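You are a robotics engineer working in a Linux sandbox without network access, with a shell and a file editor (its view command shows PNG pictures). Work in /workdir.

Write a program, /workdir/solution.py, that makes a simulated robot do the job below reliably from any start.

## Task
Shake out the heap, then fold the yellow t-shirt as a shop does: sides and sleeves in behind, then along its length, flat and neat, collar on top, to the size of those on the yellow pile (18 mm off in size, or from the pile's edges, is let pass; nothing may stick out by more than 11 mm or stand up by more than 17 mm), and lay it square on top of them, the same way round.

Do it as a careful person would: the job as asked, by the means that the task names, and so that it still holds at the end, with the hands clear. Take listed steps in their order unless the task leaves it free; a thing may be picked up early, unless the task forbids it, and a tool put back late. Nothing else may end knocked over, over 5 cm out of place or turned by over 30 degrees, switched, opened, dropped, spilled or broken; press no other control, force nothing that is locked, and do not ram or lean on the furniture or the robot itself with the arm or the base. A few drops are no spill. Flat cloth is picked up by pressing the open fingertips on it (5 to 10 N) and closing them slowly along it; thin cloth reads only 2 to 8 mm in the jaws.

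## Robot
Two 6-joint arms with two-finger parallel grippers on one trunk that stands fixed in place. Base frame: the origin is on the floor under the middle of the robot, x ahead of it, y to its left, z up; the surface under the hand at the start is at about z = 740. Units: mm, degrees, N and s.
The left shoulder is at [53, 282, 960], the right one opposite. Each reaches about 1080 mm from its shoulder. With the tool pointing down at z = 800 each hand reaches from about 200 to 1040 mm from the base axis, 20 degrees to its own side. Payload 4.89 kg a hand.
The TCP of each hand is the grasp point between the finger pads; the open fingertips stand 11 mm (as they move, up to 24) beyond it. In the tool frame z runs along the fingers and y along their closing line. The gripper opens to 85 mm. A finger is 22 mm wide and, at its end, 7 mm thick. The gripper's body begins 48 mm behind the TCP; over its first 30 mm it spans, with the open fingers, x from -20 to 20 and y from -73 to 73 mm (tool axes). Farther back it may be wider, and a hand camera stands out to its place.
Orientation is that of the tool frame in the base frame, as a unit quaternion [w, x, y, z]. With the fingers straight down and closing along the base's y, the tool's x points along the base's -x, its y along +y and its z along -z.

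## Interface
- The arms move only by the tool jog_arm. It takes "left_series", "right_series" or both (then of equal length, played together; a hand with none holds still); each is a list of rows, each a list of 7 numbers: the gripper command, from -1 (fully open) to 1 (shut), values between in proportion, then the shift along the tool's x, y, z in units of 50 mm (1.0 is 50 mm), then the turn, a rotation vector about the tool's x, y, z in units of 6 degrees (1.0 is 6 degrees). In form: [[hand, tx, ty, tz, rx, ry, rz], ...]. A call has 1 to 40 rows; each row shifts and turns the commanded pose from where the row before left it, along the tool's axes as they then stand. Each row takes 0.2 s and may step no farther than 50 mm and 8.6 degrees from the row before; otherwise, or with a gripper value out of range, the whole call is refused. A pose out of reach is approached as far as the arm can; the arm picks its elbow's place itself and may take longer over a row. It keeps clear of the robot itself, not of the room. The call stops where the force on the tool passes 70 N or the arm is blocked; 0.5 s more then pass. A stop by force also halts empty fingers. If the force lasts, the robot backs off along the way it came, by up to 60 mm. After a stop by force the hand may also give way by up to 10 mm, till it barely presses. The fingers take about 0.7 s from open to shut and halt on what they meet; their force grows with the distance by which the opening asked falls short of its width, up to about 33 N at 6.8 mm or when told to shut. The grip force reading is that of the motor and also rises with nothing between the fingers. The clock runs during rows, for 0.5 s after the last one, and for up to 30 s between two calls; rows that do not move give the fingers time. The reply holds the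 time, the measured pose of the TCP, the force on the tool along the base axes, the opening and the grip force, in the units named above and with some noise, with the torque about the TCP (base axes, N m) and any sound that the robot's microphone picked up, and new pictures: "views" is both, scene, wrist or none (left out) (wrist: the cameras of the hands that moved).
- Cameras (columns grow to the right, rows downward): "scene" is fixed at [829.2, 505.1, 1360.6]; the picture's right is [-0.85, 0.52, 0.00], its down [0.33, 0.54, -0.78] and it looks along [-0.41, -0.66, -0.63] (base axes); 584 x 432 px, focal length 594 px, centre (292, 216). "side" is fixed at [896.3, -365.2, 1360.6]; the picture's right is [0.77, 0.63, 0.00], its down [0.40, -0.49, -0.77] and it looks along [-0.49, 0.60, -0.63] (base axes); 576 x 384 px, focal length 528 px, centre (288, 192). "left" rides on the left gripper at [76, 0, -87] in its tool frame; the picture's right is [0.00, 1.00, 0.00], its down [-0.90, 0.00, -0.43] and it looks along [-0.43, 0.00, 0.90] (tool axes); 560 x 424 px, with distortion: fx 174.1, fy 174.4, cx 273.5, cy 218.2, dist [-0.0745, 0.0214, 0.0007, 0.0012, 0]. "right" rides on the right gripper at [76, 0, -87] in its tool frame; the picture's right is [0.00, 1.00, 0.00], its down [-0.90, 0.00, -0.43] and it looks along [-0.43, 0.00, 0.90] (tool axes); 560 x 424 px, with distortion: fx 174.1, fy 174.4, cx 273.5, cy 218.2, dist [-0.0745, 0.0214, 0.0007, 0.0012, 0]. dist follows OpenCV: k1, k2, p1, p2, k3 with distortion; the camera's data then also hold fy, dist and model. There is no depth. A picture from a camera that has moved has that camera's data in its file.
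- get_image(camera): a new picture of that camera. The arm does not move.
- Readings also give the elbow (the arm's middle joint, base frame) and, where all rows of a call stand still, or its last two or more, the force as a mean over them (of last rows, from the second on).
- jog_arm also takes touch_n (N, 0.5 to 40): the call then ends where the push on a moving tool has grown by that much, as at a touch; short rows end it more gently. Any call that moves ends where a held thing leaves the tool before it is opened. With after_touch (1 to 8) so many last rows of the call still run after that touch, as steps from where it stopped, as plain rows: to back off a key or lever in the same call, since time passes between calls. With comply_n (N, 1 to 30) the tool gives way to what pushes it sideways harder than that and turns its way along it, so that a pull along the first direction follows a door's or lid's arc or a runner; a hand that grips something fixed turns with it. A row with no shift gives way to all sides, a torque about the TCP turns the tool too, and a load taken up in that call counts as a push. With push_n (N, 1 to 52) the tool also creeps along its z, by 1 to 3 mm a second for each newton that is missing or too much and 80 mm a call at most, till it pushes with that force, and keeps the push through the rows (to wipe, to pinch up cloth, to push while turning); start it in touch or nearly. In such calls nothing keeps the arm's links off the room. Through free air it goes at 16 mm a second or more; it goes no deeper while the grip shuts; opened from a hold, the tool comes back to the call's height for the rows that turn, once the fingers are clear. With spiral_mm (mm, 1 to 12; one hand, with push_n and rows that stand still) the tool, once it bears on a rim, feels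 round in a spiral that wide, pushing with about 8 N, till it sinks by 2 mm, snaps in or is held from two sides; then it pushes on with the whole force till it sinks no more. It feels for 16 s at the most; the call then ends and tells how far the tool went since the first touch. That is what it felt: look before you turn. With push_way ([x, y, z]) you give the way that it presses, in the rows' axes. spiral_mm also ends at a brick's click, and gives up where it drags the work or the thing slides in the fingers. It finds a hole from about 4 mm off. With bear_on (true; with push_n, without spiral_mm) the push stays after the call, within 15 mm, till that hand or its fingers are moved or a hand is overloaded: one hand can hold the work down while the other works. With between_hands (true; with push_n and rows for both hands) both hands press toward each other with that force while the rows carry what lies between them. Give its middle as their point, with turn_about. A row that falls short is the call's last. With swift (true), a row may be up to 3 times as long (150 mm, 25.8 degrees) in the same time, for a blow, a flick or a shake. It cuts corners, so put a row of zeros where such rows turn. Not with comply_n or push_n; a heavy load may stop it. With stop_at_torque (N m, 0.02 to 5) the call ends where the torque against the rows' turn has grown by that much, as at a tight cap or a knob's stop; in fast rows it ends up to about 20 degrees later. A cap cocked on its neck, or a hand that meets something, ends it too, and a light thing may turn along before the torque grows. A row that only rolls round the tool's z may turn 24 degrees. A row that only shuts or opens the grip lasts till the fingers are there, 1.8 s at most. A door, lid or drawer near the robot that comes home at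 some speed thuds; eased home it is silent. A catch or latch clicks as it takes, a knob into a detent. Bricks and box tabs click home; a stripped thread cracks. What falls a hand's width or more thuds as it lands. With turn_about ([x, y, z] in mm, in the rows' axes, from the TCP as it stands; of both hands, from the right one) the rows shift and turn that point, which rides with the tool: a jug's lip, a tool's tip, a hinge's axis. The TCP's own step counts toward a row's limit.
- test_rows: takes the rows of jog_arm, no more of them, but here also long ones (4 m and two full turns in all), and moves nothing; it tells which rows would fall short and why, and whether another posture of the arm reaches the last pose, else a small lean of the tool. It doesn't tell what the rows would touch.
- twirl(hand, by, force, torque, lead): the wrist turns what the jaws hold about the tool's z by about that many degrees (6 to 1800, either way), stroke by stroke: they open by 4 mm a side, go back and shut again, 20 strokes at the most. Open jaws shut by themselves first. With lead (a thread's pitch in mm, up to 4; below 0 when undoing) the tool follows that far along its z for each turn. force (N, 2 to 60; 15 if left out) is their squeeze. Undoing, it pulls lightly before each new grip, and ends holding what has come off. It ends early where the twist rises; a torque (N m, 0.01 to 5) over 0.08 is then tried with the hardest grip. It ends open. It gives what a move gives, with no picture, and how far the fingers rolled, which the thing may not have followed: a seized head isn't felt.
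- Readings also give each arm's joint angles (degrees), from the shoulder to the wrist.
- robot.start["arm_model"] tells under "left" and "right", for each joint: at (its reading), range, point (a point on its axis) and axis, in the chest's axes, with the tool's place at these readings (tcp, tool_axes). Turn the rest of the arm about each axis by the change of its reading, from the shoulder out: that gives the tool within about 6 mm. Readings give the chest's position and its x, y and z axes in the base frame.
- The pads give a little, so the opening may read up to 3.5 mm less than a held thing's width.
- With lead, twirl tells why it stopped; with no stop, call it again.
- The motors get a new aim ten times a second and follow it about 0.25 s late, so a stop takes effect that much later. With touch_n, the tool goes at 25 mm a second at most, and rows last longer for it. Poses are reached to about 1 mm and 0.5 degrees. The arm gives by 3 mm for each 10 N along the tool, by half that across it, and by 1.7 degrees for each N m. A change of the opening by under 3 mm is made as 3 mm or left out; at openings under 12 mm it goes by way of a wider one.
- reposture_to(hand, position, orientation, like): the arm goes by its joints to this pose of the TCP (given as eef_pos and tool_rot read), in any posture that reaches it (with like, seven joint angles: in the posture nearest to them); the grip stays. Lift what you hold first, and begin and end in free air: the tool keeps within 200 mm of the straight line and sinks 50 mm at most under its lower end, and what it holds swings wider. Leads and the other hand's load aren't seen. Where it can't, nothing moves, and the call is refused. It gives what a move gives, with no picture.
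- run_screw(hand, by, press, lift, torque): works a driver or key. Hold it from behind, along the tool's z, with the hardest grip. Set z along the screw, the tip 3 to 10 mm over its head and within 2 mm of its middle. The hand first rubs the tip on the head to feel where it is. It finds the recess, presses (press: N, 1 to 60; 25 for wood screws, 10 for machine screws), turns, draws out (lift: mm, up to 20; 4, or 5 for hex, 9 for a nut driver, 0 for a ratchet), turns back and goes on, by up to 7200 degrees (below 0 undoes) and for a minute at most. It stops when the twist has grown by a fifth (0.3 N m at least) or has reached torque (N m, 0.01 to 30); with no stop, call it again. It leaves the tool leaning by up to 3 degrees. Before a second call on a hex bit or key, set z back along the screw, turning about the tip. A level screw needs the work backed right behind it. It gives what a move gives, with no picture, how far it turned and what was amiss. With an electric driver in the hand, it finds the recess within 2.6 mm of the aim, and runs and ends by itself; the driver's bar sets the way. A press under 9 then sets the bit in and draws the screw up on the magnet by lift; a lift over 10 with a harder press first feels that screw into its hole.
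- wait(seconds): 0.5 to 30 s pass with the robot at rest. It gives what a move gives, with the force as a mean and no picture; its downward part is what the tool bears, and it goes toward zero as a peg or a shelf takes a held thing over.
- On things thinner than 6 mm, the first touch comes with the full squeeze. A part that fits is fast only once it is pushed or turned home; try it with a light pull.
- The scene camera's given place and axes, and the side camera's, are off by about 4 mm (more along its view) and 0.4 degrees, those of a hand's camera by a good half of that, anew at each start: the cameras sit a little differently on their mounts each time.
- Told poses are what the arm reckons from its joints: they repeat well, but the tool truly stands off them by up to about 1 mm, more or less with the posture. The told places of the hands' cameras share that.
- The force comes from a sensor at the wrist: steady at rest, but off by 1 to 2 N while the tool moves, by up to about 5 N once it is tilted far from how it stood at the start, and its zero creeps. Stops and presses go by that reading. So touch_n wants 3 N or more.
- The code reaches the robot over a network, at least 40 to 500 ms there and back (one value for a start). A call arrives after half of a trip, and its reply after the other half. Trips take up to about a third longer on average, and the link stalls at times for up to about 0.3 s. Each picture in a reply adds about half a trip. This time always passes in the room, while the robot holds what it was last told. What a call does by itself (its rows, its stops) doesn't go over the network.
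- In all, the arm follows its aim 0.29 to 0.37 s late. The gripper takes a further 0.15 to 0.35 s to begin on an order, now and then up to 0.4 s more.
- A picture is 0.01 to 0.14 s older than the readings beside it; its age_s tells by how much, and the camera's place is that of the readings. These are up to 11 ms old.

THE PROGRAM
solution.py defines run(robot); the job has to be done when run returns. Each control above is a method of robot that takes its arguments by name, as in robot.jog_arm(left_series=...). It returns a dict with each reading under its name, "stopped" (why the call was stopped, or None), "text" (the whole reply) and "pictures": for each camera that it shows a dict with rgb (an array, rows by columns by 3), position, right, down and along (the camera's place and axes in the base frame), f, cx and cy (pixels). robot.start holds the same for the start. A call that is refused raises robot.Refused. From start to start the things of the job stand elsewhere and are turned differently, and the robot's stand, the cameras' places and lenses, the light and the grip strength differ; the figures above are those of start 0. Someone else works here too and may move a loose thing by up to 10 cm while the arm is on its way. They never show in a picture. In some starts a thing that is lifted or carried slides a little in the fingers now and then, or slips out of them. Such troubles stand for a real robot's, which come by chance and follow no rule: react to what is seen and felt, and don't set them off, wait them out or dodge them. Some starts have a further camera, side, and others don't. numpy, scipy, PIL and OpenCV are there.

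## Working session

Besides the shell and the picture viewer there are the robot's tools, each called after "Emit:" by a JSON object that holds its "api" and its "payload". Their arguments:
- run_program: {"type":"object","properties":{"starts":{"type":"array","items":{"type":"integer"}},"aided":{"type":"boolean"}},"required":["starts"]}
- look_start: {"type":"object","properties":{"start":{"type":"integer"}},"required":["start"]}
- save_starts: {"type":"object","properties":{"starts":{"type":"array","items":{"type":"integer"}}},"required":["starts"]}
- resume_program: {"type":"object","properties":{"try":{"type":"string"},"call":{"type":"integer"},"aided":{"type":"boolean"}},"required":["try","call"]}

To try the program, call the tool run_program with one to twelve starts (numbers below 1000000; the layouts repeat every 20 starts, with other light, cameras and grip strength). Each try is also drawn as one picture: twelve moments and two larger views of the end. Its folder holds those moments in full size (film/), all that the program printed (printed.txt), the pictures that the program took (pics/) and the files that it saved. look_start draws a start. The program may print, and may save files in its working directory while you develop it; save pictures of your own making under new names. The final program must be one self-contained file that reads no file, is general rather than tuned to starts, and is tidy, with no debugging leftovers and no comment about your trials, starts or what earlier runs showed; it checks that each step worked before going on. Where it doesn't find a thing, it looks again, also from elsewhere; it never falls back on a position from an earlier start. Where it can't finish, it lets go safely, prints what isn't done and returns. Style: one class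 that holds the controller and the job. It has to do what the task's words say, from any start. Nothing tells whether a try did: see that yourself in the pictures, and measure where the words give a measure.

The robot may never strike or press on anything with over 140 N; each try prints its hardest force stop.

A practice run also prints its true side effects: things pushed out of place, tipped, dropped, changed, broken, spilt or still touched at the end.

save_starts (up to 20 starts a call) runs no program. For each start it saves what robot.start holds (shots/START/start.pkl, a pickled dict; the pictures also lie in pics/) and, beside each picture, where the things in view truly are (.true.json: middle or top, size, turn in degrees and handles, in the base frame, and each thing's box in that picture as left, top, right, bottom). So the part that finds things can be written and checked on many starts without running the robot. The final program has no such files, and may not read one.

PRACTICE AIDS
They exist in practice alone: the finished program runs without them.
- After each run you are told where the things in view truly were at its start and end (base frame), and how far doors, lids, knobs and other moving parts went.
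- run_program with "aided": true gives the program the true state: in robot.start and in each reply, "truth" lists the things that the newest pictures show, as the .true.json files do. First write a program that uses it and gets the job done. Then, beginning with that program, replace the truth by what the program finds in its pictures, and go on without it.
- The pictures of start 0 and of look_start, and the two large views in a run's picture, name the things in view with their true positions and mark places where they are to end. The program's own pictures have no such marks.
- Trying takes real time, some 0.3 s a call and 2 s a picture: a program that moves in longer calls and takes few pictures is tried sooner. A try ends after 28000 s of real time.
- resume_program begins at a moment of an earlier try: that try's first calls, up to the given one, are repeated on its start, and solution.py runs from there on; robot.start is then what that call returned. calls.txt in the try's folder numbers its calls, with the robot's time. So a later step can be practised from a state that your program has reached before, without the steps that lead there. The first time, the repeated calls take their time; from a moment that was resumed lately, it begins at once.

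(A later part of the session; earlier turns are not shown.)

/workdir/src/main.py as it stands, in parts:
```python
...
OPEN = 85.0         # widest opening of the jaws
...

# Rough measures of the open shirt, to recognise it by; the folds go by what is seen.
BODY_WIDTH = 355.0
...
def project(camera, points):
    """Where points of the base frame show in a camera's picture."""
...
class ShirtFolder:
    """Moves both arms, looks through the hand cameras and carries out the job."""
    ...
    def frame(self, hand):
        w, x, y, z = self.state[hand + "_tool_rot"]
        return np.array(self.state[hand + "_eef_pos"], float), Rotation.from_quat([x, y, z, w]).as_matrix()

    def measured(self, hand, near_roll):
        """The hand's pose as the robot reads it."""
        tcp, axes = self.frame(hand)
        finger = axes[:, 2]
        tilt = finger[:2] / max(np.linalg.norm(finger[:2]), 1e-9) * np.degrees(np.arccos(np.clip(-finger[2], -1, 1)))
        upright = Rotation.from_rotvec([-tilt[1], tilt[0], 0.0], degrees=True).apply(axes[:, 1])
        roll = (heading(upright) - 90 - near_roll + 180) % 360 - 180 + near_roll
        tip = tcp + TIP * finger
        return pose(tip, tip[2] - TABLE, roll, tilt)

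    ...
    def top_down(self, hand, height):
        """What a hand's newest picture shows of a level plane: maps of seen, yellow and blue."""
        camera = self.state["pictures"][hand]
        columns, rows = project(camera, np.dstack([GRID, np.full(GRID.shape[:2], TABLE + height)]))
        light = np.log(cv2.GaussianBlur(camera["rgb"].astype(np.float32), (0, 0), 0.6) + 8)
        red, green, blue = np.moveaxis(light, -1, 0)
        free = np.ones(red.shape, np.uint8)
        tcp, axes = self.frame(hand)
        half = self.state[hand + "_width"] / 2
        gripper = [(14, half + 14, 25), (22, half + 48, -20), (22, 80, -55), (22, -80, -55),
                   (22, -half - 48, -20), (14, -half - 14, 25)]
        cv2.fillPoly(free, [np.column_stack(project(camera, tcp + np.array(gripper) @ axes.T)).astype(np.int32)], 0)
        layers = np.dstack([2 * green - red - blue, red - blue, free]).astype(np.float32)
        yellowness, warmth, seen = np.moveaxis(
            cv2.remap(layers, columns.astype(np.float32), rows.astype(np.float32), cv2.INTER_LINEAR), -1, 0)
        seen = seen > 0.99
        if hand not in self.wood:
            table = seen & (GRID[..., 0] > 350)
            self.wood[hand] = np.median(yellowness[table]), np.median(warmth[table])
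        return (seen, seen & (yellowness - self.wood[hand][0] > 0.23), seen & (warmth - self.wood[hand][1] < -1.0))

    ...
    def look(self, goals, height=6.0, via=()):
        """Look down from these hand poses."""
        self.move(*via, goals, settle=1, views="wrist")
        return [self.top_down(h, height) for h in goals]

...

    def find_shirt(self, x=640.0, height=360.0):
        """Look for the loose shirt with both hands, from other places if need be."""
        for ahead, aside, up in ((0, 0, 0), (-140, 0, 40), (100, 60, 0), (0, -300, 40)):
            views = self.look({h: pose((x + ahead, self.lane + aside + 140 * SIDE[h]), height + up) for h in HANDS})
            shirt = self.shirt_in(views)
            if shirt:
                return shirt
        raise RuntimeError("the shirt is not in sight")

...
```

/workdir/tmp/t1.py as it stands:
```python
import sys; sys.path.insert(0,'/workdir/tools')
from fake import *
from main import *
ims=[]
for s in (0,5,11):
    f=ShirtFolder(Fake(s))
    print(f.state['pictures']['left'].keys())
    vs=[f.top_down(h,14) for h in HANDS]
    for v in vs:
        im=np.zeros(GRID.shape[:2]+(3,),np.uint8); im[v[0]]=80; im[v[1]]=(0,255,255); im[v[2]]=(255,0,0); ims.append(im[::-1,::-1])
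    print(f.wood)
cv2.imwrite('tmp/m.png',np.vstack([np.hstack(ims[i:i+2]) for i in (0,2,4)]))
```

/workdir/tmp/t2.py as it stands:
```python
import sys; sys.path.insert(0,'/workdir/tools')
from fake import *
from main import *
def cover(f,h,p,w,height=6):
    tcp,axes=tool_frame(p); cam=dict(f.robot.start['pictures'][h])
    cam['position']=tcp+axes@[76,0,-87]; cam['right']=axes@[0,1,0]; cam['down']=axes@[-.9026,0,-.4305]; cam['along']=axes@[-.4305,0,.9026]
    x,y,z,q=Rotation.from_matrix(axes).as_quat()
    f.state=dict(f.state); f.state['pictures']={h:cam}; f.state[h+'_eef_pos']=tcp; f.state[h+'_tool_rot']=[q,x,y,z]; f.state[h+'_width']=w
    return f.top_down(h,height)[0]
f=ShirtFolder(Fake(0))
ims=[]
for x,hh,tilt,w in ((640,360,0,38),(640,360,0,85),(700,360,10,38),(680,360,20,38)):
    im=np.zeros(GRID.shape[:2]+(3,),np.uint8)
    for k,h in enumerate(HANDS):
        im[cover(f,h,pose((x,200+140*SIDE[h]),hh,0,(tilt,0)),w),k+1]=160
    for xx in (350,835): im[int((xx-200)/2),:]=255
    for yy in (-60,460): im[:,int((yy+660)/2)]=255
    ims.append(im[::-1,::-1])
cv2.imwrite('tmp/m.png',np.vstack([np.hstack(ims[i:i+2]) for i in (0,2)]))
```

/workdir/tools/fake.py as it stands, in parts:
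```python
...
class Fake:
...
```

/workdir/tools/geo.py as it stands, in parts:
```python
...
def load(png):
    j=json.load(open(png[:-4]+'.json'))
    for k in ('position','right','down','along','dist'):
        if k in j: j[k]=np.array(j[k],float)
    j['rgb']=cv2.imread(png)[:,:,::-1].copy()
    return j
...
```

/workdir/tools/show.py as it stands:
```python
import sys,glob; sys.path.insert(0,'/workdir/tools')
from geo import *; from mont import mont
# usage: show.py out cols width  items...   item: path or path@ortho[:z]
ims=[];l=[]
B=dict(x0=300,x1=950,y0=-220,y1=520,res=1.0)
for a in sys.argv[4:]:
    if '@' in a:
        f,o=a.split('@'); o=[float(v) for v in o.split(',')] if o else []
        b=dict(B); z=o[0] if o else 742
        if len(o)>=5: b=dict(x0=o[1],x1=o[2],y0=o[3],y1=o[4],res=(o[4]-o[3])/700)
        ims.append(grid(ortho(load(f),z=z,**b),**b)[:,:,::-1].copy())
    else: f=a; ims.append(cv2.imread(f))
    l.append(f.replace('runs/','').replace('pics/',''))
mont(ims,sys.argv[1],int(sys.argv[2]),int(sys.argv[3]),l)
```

View /workdir/tmp/m.png

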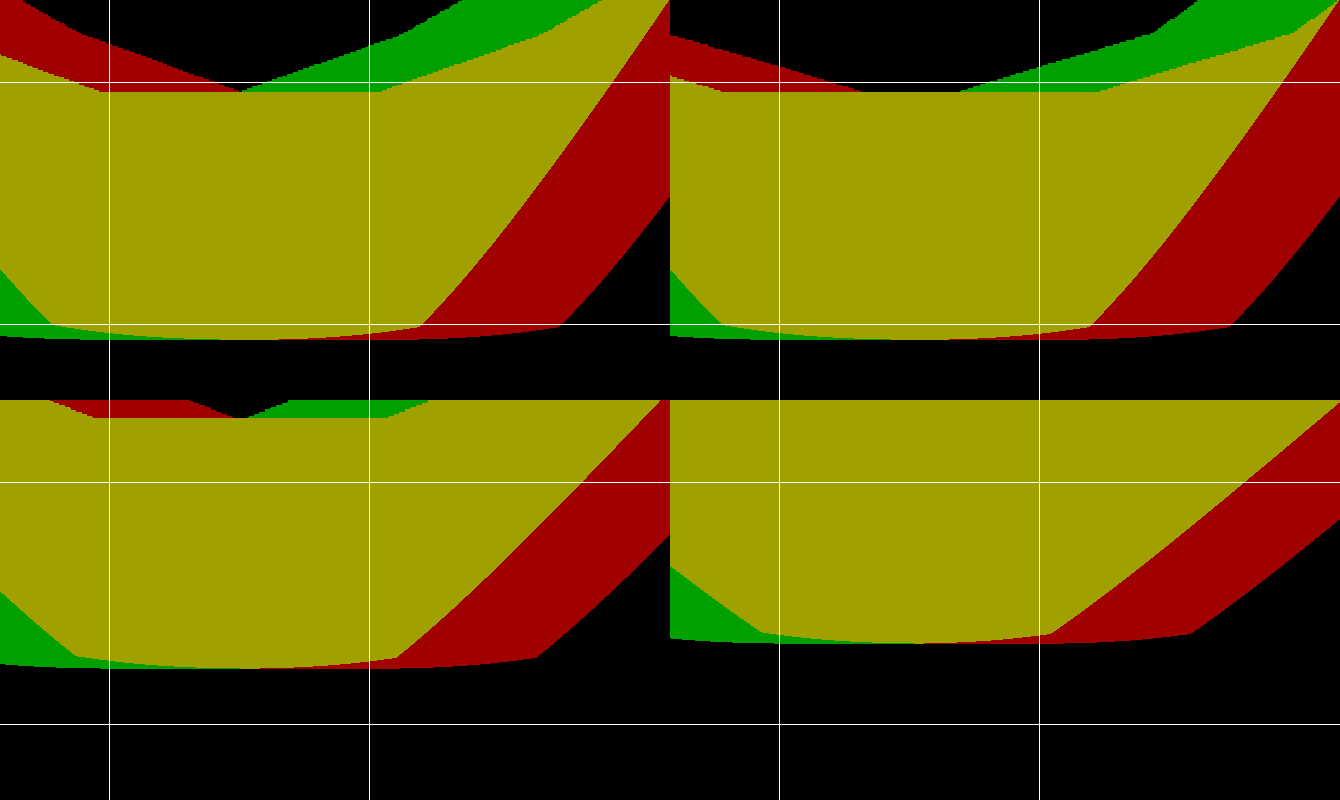

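```bash
cd /workdir && python3 tools/show.py tmp/m.png 2 700 runs/017_start10/pics/131_left.png runs/017_start10/pics/134_right.png runs/017_start10/pics/138_right.png shots/0/pics/000_left.png
```

```text
(no output)
```

View /workdir/tmp/m.png

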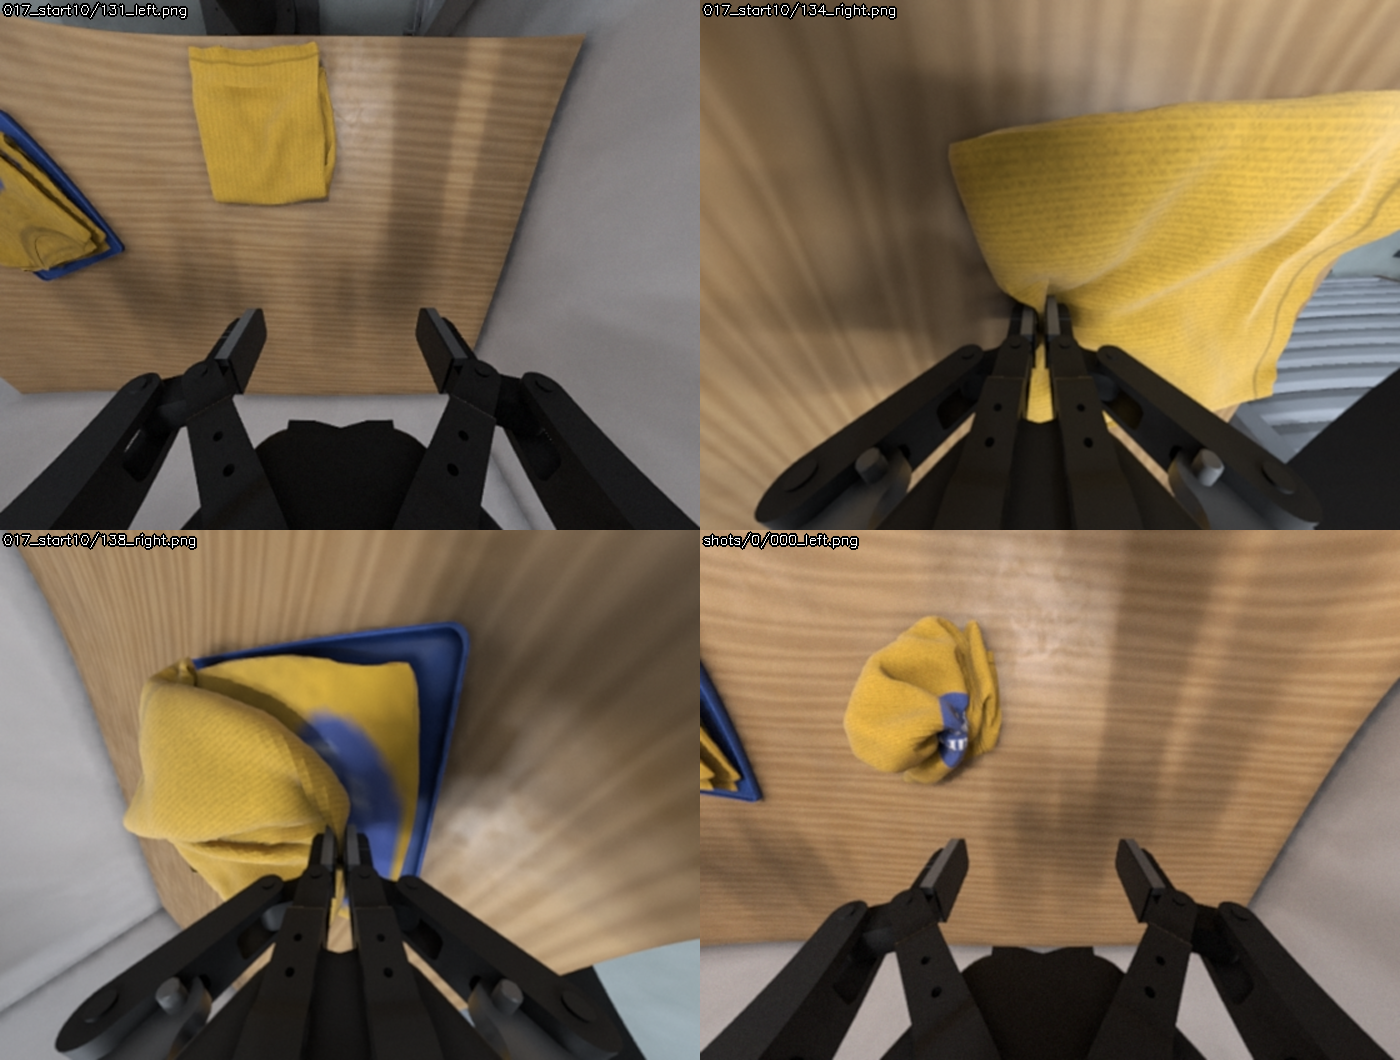

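```bash
cd /workdir && python3 - <<'E'
s=open('src/main.py').read()
old=s[s.index('        gripper = [(14'):s.index('        cv2.fillPoly(free')]
new='''        finger = np.array([(11, half - 10, -38), (11, half - 8, 24), (14, half + 12, 24), (20, half + 40, -18),
                           (26, 80, -58), (40, 0, -62)])
        gripper = np.r_[finger[::-1], finger * [1, -1, 1]]
'''
s=s.replace(old,new).replace("tcp + np.array(gripper) @ axes.T","tcp + gripper @ axes.T")
s=s.replace('''        """Look down from these hand poses."""
''','''        """Look down from these hand poses, between the open fingers."""
        self.opening.update({h: OPEN for h in goals})
''')
s=s.replace("def find_shirt(self, x=640.0, height=360.0)","def find_shirt(self, x=630.0, height=370.0)")
open('src/main.py','w').write(s)
E
cat > tmp/t3.py <<'E'
import sys; sys.path.insert(0,'/workdir/tools')
from fake import *
from main import *
f=ShirtFolder(Fake(0)); hand='left'
camera=f.state['pictures'][hand]; tcp,axes=f.frame(hand); half=42.5
finger = np.array([(11, half - 10, -38), (11, half - 8, 24), (14, half + 12, 24), (20, half + 40, -18),
                           (26, 80, -58), (40, 0, -62)])
gripper = np.r_[finger[::-1], finger * [1, -1, 1]]
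im=camera['rgb'][:,:,::-1].copy()
P=np.column_stack(project(camera, tcp + gripper @ axes.T)).astype(np.int32); print(P)
cv2.polylines(im,[P],True,(0,0,255))
cv2.imwrite('tmp/m2.png',cv2.resize(im,None,fx=1.5,fy=1.5))
E
python3 tmp/t3.py; sed -i 's/((640,360,0,38),(640,360,0,85),(700,360,10,38),(680,360,20,38))/((630,370,0,85),(560,260,0,85),(600,400,0,85),(630,370,-5,85))/' tmp/t2.py; python3 tmp/t2.py
```

```text
[[276 313]
 [565 335]
 [432 257]
 [348 228]
 [320 232]
 [351 305]
 [199 305]
 [227 232]
 [200 228]
 [117 257]
 [ -9 333]
 [276 313]]
```

View /workdir/tmp/m2.png

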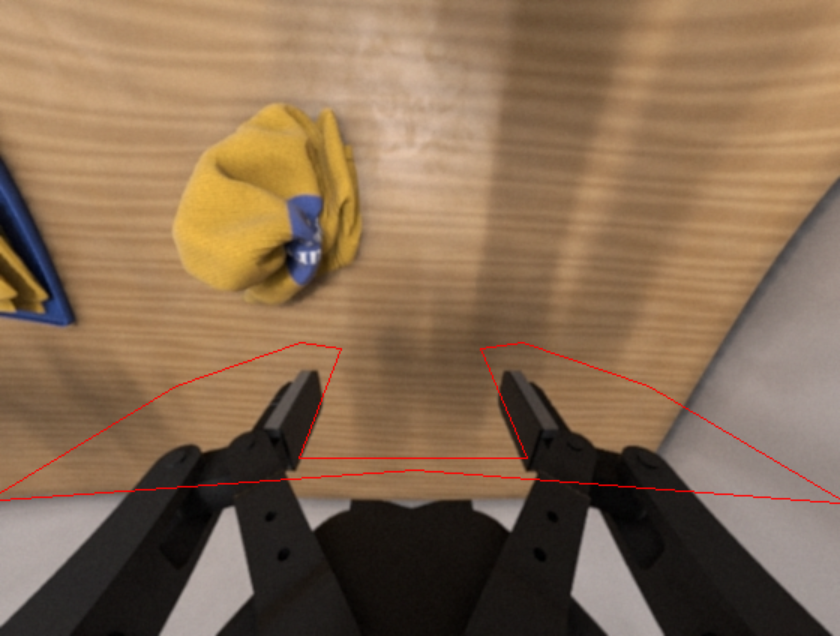

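View /workdir/tmp/m.png

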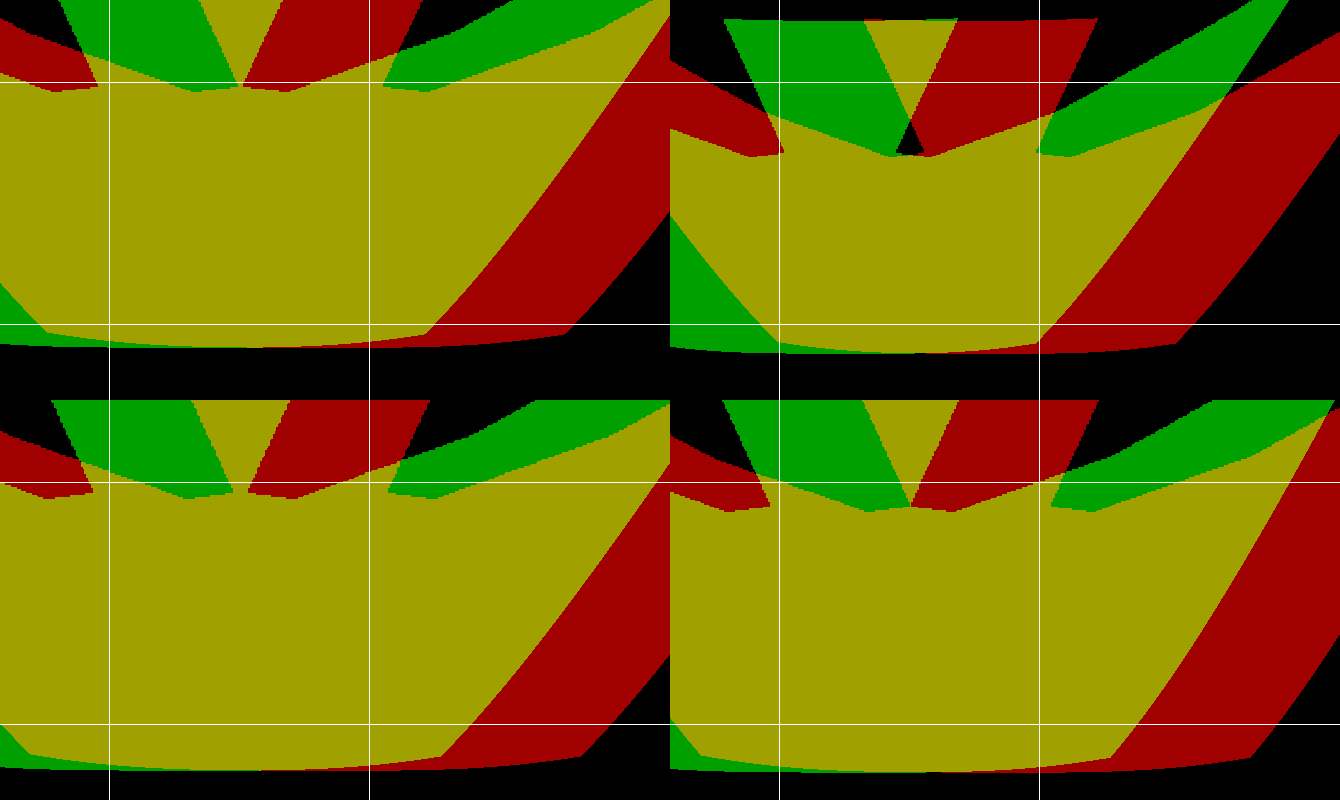

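```bash
cd /workdir && python3 - <<'E'
import pickle,numpy as np
from scipy.spatial.transform import Rotation as R
for s in range(0,20,2):
    S=pickle.load(open(f'shots/{s}/start.pkl','rb'))
    for h in ('left','right'):
        c=S['pictures'][h]; w,x,y,z=S[h+'_tool_rot']; A=R.from_quat([x,y,z,w]).as_matrix()
        print(s,h,(A.T@(np.array(c['position'])-S[h+'_eef_pos'])).round(1),(A.T@c['along']).round(3),c['f'],c['cx'],c['cy'],c['rgb'].shape)
E
```

```text
0 left [ 75.6  -0.7 -87.3] [-0.429  0.     0.903] 174.1 273.5 218.2 (424, 560, 3)
0 right [ 76.9   0.1 -87.3] [-0.43  -0.     0.903] 174.1 273.5 218.2 (424, 560, 3)
2 left [ 74.7  -0.4 -87.4] [-0.431  0.001  0.903] 174.1 273.5 218.2 (424, 560, 3)
2 right [ 77.   -0.4 -87.3] [-0.43   0.001  0.903] 174.1 273.5 218.2 (424, 560, 3)
4 left [ 75.4  -0.2 -87.1] [-0.431 -0.001  0.902] 174.1 273.5 218.2 (424, 560, 3)
4 right [ 76.7   0.2 -87.4] [-0.431 -0.     0.902] 174.1 273.5 218.2 (424, 560, 3)
6 left [ 76.2   0.3 -87.2] [-0.43  -0.     0.903] 174.1 273.5 218.2 (424, 560, 3)
6 right [ 74.8   0.4 -87.3] [-0.429  0.001  0.903] 174.1 273.5 218.2 (424, 560, 3)
8 left [ 76.5   0.3 -87.5] [-0.43   0.001  0.903] 174.1 273.5 218.2 (424, 560, 3)
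8 right [ 74.7   1.3 -87. ] [-0.431  0.     0.902] 174.1 273.5 218.2 (424, 560, 3)
10 left [ 75.2   0.4 -87.4] [-0.43   0.     0.903] 174.1 273.5 218.2 (424, 560, 3)
10 right [ 75.6  -1.  -87.4] [-0.43  -0.     0.902] 174.1 273.5 218.2 (424, 560, 3)
12 left [ 75.2  -0.3 -87.7] [-0.429 -0.     0.903] 174.1 273.5 218.2 (424, 560, 3)
12 right [ 76.6  -0.9 -87.4] [-0.429  0.001  0.903] 174.1 273.5 218.2 (424, 560, 3)
14 left [ 75.1  -0.2 -87.6] [-0.43   0.001  0.903] 174.1 273.5 218.2 (424, 560, 3)
14 right [ 76.9  -0.6 -87.3] [-0.43   0.     0.903] 174.1 273.5 218.2 (424, 560, 3)
16 left [ 75.2  -0.1 -87.1] [-0.43   0.001  0.903] 174.1 273.5 218.2 (424, 560, 3)
16 right [ 77.   -1.3 -86.7] [-0.431  0.001  0.903] 174.1 273.5 218.2 (424, 560, 3)
18 left [ 75.1   0.5 -87.5] [-0.431  0.     0.902] 174.1 273.5 218.2 (424, 560, 3)
18 right [ 75.7  -1.2 -87.3] [-0.431  0.001  0.902] 174.1 273.5 218.2 (424, 560, 3)
```

```bash
cd /workdir && python3 - <<'E'
s=open('src/main.py').read()
old=s[s.index('        tcp, axes = self.frame(hand)\n        half'):s.index('        layers = np.dstack')]
new='''        outline = np.r_[FINGER_IN_VIEW, FINGER_IN_VIEW[::-1] * [-1, 1]] * camera["f"] + [camera["cx"], camera["cy"]]
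        cv2.fillPoly(free, [outline.astype(np.int32)], 0)
'''
s=s.replace(old,new)
s=s.replace('''# Rough measures''','''# The outline of a wide-open finger in its hand's picture, in focal lengths from the centre.
FINGER_IN_VIEW = np.array([(0.37, 0.6), (0.29, 0.11), (0.46, 0.11), (0.92, 0.37), (2.0, 1.2), (2.0, 2.0)])

# Rough measures''')
open('src/main.py','w').write(s)
E
python3 tmp/t1.py >/dev/null && python3 tools/dry.py | grep -c ERR; cat src/main.py src/debug.py > solution.py
```

```text
0
```

Emit:
{"api": "run_program", "payload": {"starts": [0,1,2,3,4,5,6,7,8,9,10,11], "aided": true}}

```text
start 0: the program ran to its end; ended at 331 s after 97 calls; force stops 0; side effects: free tee is still touched; picture: runs/018_start0/film.png
truly, at the start (base frame, mm): yellow t-shirt middle [477.0, 110.0, 775.0], its own corners (two of the hem, then the upper outer ends) [[396.0, 115.0, 742.0], [472.0, 133.0, 741.0], [494.0, 12.0, 741.0], [416.0, 183.0, 744.0]], the middle of its top edge [568.0, 57.0, 741.0], 17% lying open; folded yellow t-shirt middle [453.0, -319.0, 775.0], turned -102.0 degrees; folded yellow t-shirt middle [462.0, -322.0, 754.0], turned -104.0 degrees; t-shirt tray middle [458.0, -317.0, 746.0], turned -103.0 degrees
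truly, at the end (base frame, mm): yellow t-shirt middle [634.0, 171.0, 750.0], its own corners (two of the hem, then the upper outer ends) [[865.0, 232.0, 765.0], [821.0, 38.0, 742.0], [535.0, 113.0, 749.0], [538.0, 228.0, 749.0]], the middle of its top edge [424.0, 178.0, 742.0], 51% lying open; folded yellow t-shirt middle [453.0, -319.0, 775.0], turned -102.0 degrees; folded yellow t-shirt middle [462.0, -322.0, 754.0], turned -104.0 degrees; t-shirt tray middle [458.0, -317.0, 746.0], turned -103.0 degrees
, 370.0] 
[ 2260 t=252 c71] > take_by_hem []
[ 2330 t=265 c73] < pinch None w 6.6 6.6 aim [835.0, 327.0, 4.0] [830.0, 50.0, 3.0] 
   STOP c75 stopped in row 1 (left hand): the force on the tool changed by as much as was asked; the commanded pose now lies on the row's line, as far along as the tool got [] [0.3, -2.2, -0.2] [-0.3, 1.6, -0.3]
[ 2377 t=271 c76] < stretch None w 5.9 5.6 aim [471.0, 332.0, 530.0] [470.0, 37.0, 529.0] 
[ 2462 t=284 c80] < find_shirt {} w 85.0 85.0 aim [630.0, 325.0, 370.0] [630.0, 45.0, 370.0] {'own_corners': [[849.0, 343.0, 742.0], [851.0, 33.0, 747.0], [541.0, 25.0, 741.0], [554.0, 326.0, 741.0]], 'neck': [424.0, 178.0, 745.0], 'top_z': 768.0, 'lies_open': 0.83}
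[ 2462 t=284 c80] < find_body {'fit': 0.93, 'hem': [865.0, 186.0], 'up': [-1.0, -0.05], 'corners': [[851.0, 23.0], [840.0, 349.0]], 'face_up': False} w 85.0 85.0 aim [630.0, 325.0, 370.0] [630.0, 45.0, 370.0] 
[ 2462 t=284 c80] < lies_ready True w 85.0 85.0 aim [630.0, 325.0, 370.0] [630.0, 45.0, 370.0] 
[ 2462 t=284 c80] > fold_sides []
[ 2462 t=284 c80] > fold_edge [[525.0, 370.0], [-0.04, 1.0], 246.64, 18]
[ 2488 t=289 c82] < pinch None w 3.8 85.0 aim [529.0, 344.0, 4.0] [521.0, -300.0, 299.0] 
[ 2531 t=298 c85] < find_shirt {} w 85.0 85.0 aim [630.0, 325.0, 370.0] [630.0, 45.0, 370.0] {'own_corners': [[849.0, 344.0, 743.0], [851.0, 33.0, 747.0], [541.0, 25.0, 741.0], [539.0, 226.0, 749.0]], 'neck': [424.0, 177.0, 742.0], 'top_z': 779.0, 'lies_open': 0.69}
[ 2531 t=298 c85] > fold_edge [[828.0, 350.0], [-0.04, 1.0], 246.64, 2]
[ 2554 t=303 c87] < pinch None w 3.5 85.0 aim [830.0, 321.0, 4.0] [521.0, -300.0, 300.0] 
[ 2588 t=311 c90] < find_shirt {} w 85.0 85.0 aim [630.0, 325.0, 370.0] [630.0, 45.0, 370.0] {'own_corners': [[865.0, 233.0, 764.0], [852.0, 33.0, 743.0], [541.0, 25.0, 741.0], [539.0, 226.0, 749.0]], 'neck': [424.0, 177.0, 742.0], 'top_z': 778.0, 'lies_open': 0.66}
[ 2588 t=311 c90] > fold_edge [[552.0, -26.0], [0.04, -1.0], -40.42, 18]
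[ 2607 t=317 c92] < pinch None w 3.8 85.0 aim [551.0, 2.0, 4.0] [520.0, -300.0, 301.0] 
[ 2640 t=325 c95] < find_shirt {} w 85.0 85.0 aim [630.0, 325.0, 370.0] [630.0, 45.0, 370.0] {'own_corners': [[865.0, 232.0, 765.0], [822.0, 28.0, 742.0], [535.0, 113.0, 749.0], [538.0, 228.0, 749.0]], 'neck': [424.0, 178.0, 742.0], 'top_z': 790.0, 'lies_open': 0.52}
[ 2640 t=325 c95] > fold_edge [[841.0, 27.0], [0.04, -1.0], -40.42, 2]
[ 2656 t=331 c97] < pinch None w 1.8 85.0 aim [841.0, 54.0, 2.0] [520.0, -299.0, 298.0] 
CAP dev cap

start 1: the program ran to its end; ended at 312 s after 94 calls; force stops 0; side effects: none; picture: runs/018_start1/film.png
truly, at the start (base frame, mm): yellow t-shirt middle [477.0, 60.0, 775.0], its own corners (two of the hem, then the upper outer ends) [[396.0, 65.0, 742.0], [472.0, 83.0, 741.0], [494.0, -38.0, 741.0], [416.0, 133.0, 744.0]], the middle of its top edge [568.0, 7.0, 741.0], 17% lying open; folded yellow t-shirt middle [464.0, -292.0, 775.0], turned -114.0 degrees; folded yellow t-shirt middle [474.0, -288.0, 754.0], turned -116.0 degrees; t-shirt tray middle [470.0, -292.0, 746.0], turned -115.0 degrees
truly, at the end (base frame, mm): yellow t-shirt middle [455.0, -284.0, 800.0], its own corners (two of the hem, then the upper outer ends) [[573.0, -205.0, 766.0], [495.0, -409.0, 798.0], [472.0, -343.0, 798.0], [477.0, -266.0, 798.0]], the middle of its top edge [575.0, -335.0, 787.0], 30% lying open; folded yellow t-shirt middle [463.0, -292.0, 775.0], turned -114.0 degrees; folded yellow t-shirt middle [473.0, -287.0, 754.0], turned -116.0 degrees; t-shirt tray middle [470.0, -292.0, 746.0], turned -115.0 degrees
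 aim [630.0, 325.0, 370.0] [630.0, 45.0, 370.0] 
[ 1809 t=204 c58] > fold_sides []
[ 1809 t=204 c58] > fold_edge [[514.0, 378.0], [-0.09, 1.0], 222.63, 18]
[ 1834 t=210 c60] < pinch None w 4.3 85.1 aim [514.0, 350.0, 4.0] [519.0, -299.0, 299.0] 
[ 1891 t=219 c63] < find_shirt {} w 84.8 85.1 aim [630.0, 325.0, 370.0] [630.0, 45.0, 370.0] {'own_corners': [[824.0, 351.0, 742.0], [873.0, 27.0, 757.0], [538.0, -8.0, 741.0], [533.0, 187.0, 755.0]], 'neck': [402.0, 154.0, 742.0], 'top_z': 774.0, 'lies_open': 0.72}
[ 1891 t=219 c63] > fold_edge [[810.0, 355.0], [-0.09, 1.0], 222.63, 2]
[ 1916 t=225 c65] < pinch None w 3.6 85.1 aim [814.0, 326.0, 2.0] [522.0, -300.0, 300.0] 
[ 1967 t=233 c68] < find_shirt {} w 85.1 85.1 aim [630.0, 325.0, 370.0] [630.0, 45.0, 370.0] {'own_corners': [[831.0, 266.0, 761.0], [873.0, 27.0, 757.0], [538.0, -8.0, 741.0], [534.0, 187.0, 754.0]], 'neck': [402.0, 154.0, 742.0], 'top_z': 783.0, 'lies_open': 0.69}
[ 1967 t=233 c68] > fold_edge [[542.0, -41.0], [0.09, -1.0], -17.21, 18]
[ 1993 t=239 c70] < pinch None w 4.3 85.1 aim [540.0, -14.0, 4.0] [518.0, -299.0, 299.0] 
[ 2054 t=248 c73] < find_shirt {} w 85.1 85.1 aim [630.0, 325.0, 370.0] [630.0, 45.0, 370.0] {'own_corners': [[831.0, 266.0, 762.0], [845.0, 20.0, 756.0], [521.0, 138.0, 755.0], [533.0, 194.0, 754.0]], 'neck': [402.0, 157.0, 742.0], 'top_z': 788.0, 'lies_open': 0.54}
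[ 2054 t=248 c73] > fold_edge [[839.0, 16.0], [0.09, -1.0], -17.21, 2]
[ 2079 t=254 c75] < pinch None w 4.3 85.1 aim [836.0, 44.0, 2.0] [521.0, -300.0, 301.0] 
[ 2113 t=260 c77] > fold_length [[1.0, 0.09]]
[ 2117 t=262 c78] < find_shirt {} w 85.1 85.1 aim [630.0, 325.0, 370.0] [630.0, 45.0, 370.0] {'own_corners': [[831.0, 267.0, 762.0], [835.0, 148.0, 756.0], [521.0, 138.0, 754.0], [533.0, 194.0, 754.0]], 'neck': [402.0, 157.0, 742.0], 'top_z': 787.0, 'lies_open': 0.5}
[ 2144 t=269 c80] < pinch None w 4.3 1.6 aim [810.0, 264.0, 7.0] [848.0, 123.0, 6.0] 
[ 2198 t=277 c82] > stack [[1.0, 0.09]]
[ 2202 t=280 c83] < find_shirt {} w 84.8 84.8 aim [560.0, 325.0, 260.0] [560.0, 45.0, 260.0] {'own_corners': [[394.0, 222.0, 749.0], [434.0, 102.0, 751.0], [520.0, 135.0, 754.0], [532.0, 193.0, 754.0]], 'neck': [402.0, 158.0, 742.0], 'top_z': 785.0, 'lies_open': 0.27}
[ 2240 t=286 c85] < pinch None w 7.6 7.6 aim [593.0, 240.0, 8.0] [609.0, 92.0, 9.0] 
[ 2378 t=312 c94] < measure_pile {'middle': [468.0, -289.0], 'turn': -25.21, 'length': 251.8, 'width': 234.65} w 38.0 85.1 aim [560.0, 440.0, 300.0] [443.0, -201.0, 190.0]

start 2: the program ran to its end; ended at 240 s after 65 calls; force stops 0; side effects: none; picture: runs/018_start2/film.png
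truly, at the start (base frame, mm): yellow t-shirt middle [609.0, 140.0, 775.0], its own corners (two of the hem, then the upper outer ends) [[690.0, 135.0, 742.0], [614.0, 117.0, 741.0], [592.0, 238.0, 741.0], [670.0, 67.0, 744.0]], the middle of its top edge [518.0, 193.0, 741.0], 17% lying open; folded yellow t-shirt middle [607.0, -213.0, 775.0], turned -110.0 degrees; folded yellow t-shirt middle [617.0, -211.0, 754.0], turned -112.0 degrees; t-shirt tray middle [613.0, -212.0, 746.0], turned -111.0 degrees
truly, at the end (base frame, mm): yellow t-shirt middle [646.0, 216.0, 744.0], its own corners (two of the hem, then the upper outer ends) [[856.0, 423.0, 757.0], [557.0, 470.0, 742.0], [357.0, 161.0, 744.0], [817.0, 25.0, 750.0]], the middle of its top edge [595.0, 11.0, 742.0], 93% lying open
0], [557.0, 470.0, 742.0], [357.0, 161.0, 744.0], [817.0, 25.0, 750.0]], 'neck': [595.0, 11.0, 742.0], 'top_z': 765.0, 'lies_open': 0.93}
[ 2064 t=223 c58] < find_body {'fit': 0.97, 'hem': [706.0, 457.0], 'up': [-0.21, -0.98], 'corners': [[861.0, 425.0], [561.0, 474.0]], 'face_up': True} w 85.1 85.1 aim [630.0, 361.0, 370.0] [630.0, 81.0, 370.0] 
[ 2064 t=223 c58] < lies_ready False w 85.1 85.1 aim [630.0, 361.0, 370.0] [630.0, 81.0, 370.0] 
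[ 2064 t=223 c58] > take_by_hem []
Setback: the hem is out of reach.
[ 2069 t=228 c60] < find_shirt {} w 84.7 85.1 aim [630.0, 361.0, 370.0] [630.0, 81.0, 370.0] {'own_corners': [[856.0, 423.0, 757.0], [557.0, 470.0, 742.0], [357.0, 161.0, 744.0], [817.0, 25.0, 750.0]], 'neck': [595.0, 11.0, 742.0], 'top_z': 765.0, 'lies_open': 0.93}
[ 2069 t=228 c60] < find_body {'fit': 0.97, 'hem': [705.0, 457.0], 'up': [-0.21, -0.98], 'corners': [[863.0, 425.0], [559.0, 473.0]], 'face_up': True} w 84.7 85.1 aim [630.0, 361.0, 370.0] [630.0, 81.0, 370.0] 
[ 2069 t=228 c60] < lies_ready False w 84.7 85.1 aim [630.0, 361.0, 370.0] [630.0, 81.0, 370.0] 
[ 2069 t=228 c60] > take_by_hem []
Setback: the hem is out of reach.
[ 2074 t=233 c62] < find_shirt {} w 85.1 84.7 aim [630.0, 361.0, 370.0] [630.0, 81.0, 370.0] {'own_corners': [[856.0, 423.0, 757.0], [557.0, 470.0, 742.0], [357.0, 161.0, 744.0], [817.0, 25.0, 750.0]], 'neck': [595.0, 11.0, 742.0], 'top_z': 765.0, 'lies_open': 0.93}
[ 2074 t=233 c62] < find_body {'fit': 0.97, 'hem': [706.0, 457.0], 'up': [-0.21, -0.98], 'corners': [[861.0, 425.0], [559.0, 472.0]], 'face_up': True} w 85.1 84.7 aim [630.0, 361.0, 370.0] [630.0, 81.0, 370.0] 
[ 2074 t=233 c62] < lies_ready False w 85.1 84.7 aim [630.0, 361.0, 370.0] [630.0, 81.0, 370.0] 
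[ 2074 t=233 c62] > take_by_hem []
Setback: the hem is out of reach.
[ 2081 t=238 c64] < find_shirt {} w 85.1 85.1 aim [630.0, 361.0, 370.0] [630.0, 81.0, 370.0] {'own_corners': [[856.0, 423.0, 757.0], [557.0, 470.0, 742.0], [357.0, 161.0, 744.0], [817.0, 25.0, 750.0]], 'neck': [595.0, 11.0, 742.0], 'top_z': 765.0, 'lies_open': 0.93}
[ 2081 t=238 c64] < find_body {'fit': 0.97, 'hem': [705.0, 457.0], 'up': [-0.21, -0.98], 'corners': [[861.0, 425.0], [560.0, 474.0]], 'face_up': True} w 85.1 85.1 aim [630.0, 361.0, 370.0] [630.0, 81.0, 370.0] 
[ 2081 t=238 c64] < lies_ready False w 85.1 85.1 aim [630.0, 361.0, 370.0] [630.0, 81.0, 370.0] 
[ 2081 t=238 c64] > take_by_hem []
Setback: the hem is out of reach.
Not done: the shirt does not lie folded on the pile.

start 3: the program ran to its end; ended at 307 s after 87 calls; force stops 0; side effects: none; picture: runs/018_start3/film.png
truly, at the start (base frame, mm): yellow t-shirt middle [609.0, 40.0, 775.0], its own corners (two of the hem, then the upper outer ends) [[690.0, 36.0, 742.0], [614.0, 17.0, 741.0], [592.0, 138.0, 741.0], [670.0, -33.0, 744.0]], the middle of its top edge [518.0, 93.0, 741.0], 17% lying open; folded yellow t-shirt middle [592.0, -295.0, 775.0], turned -111.0 degrees; folded yellow t-shirt middle [602.0, -292.0, 754.0], turned -113.0 degrees; t-shirt tray middle [598.0, -294.0, 746.0], turned -112.0 degrees
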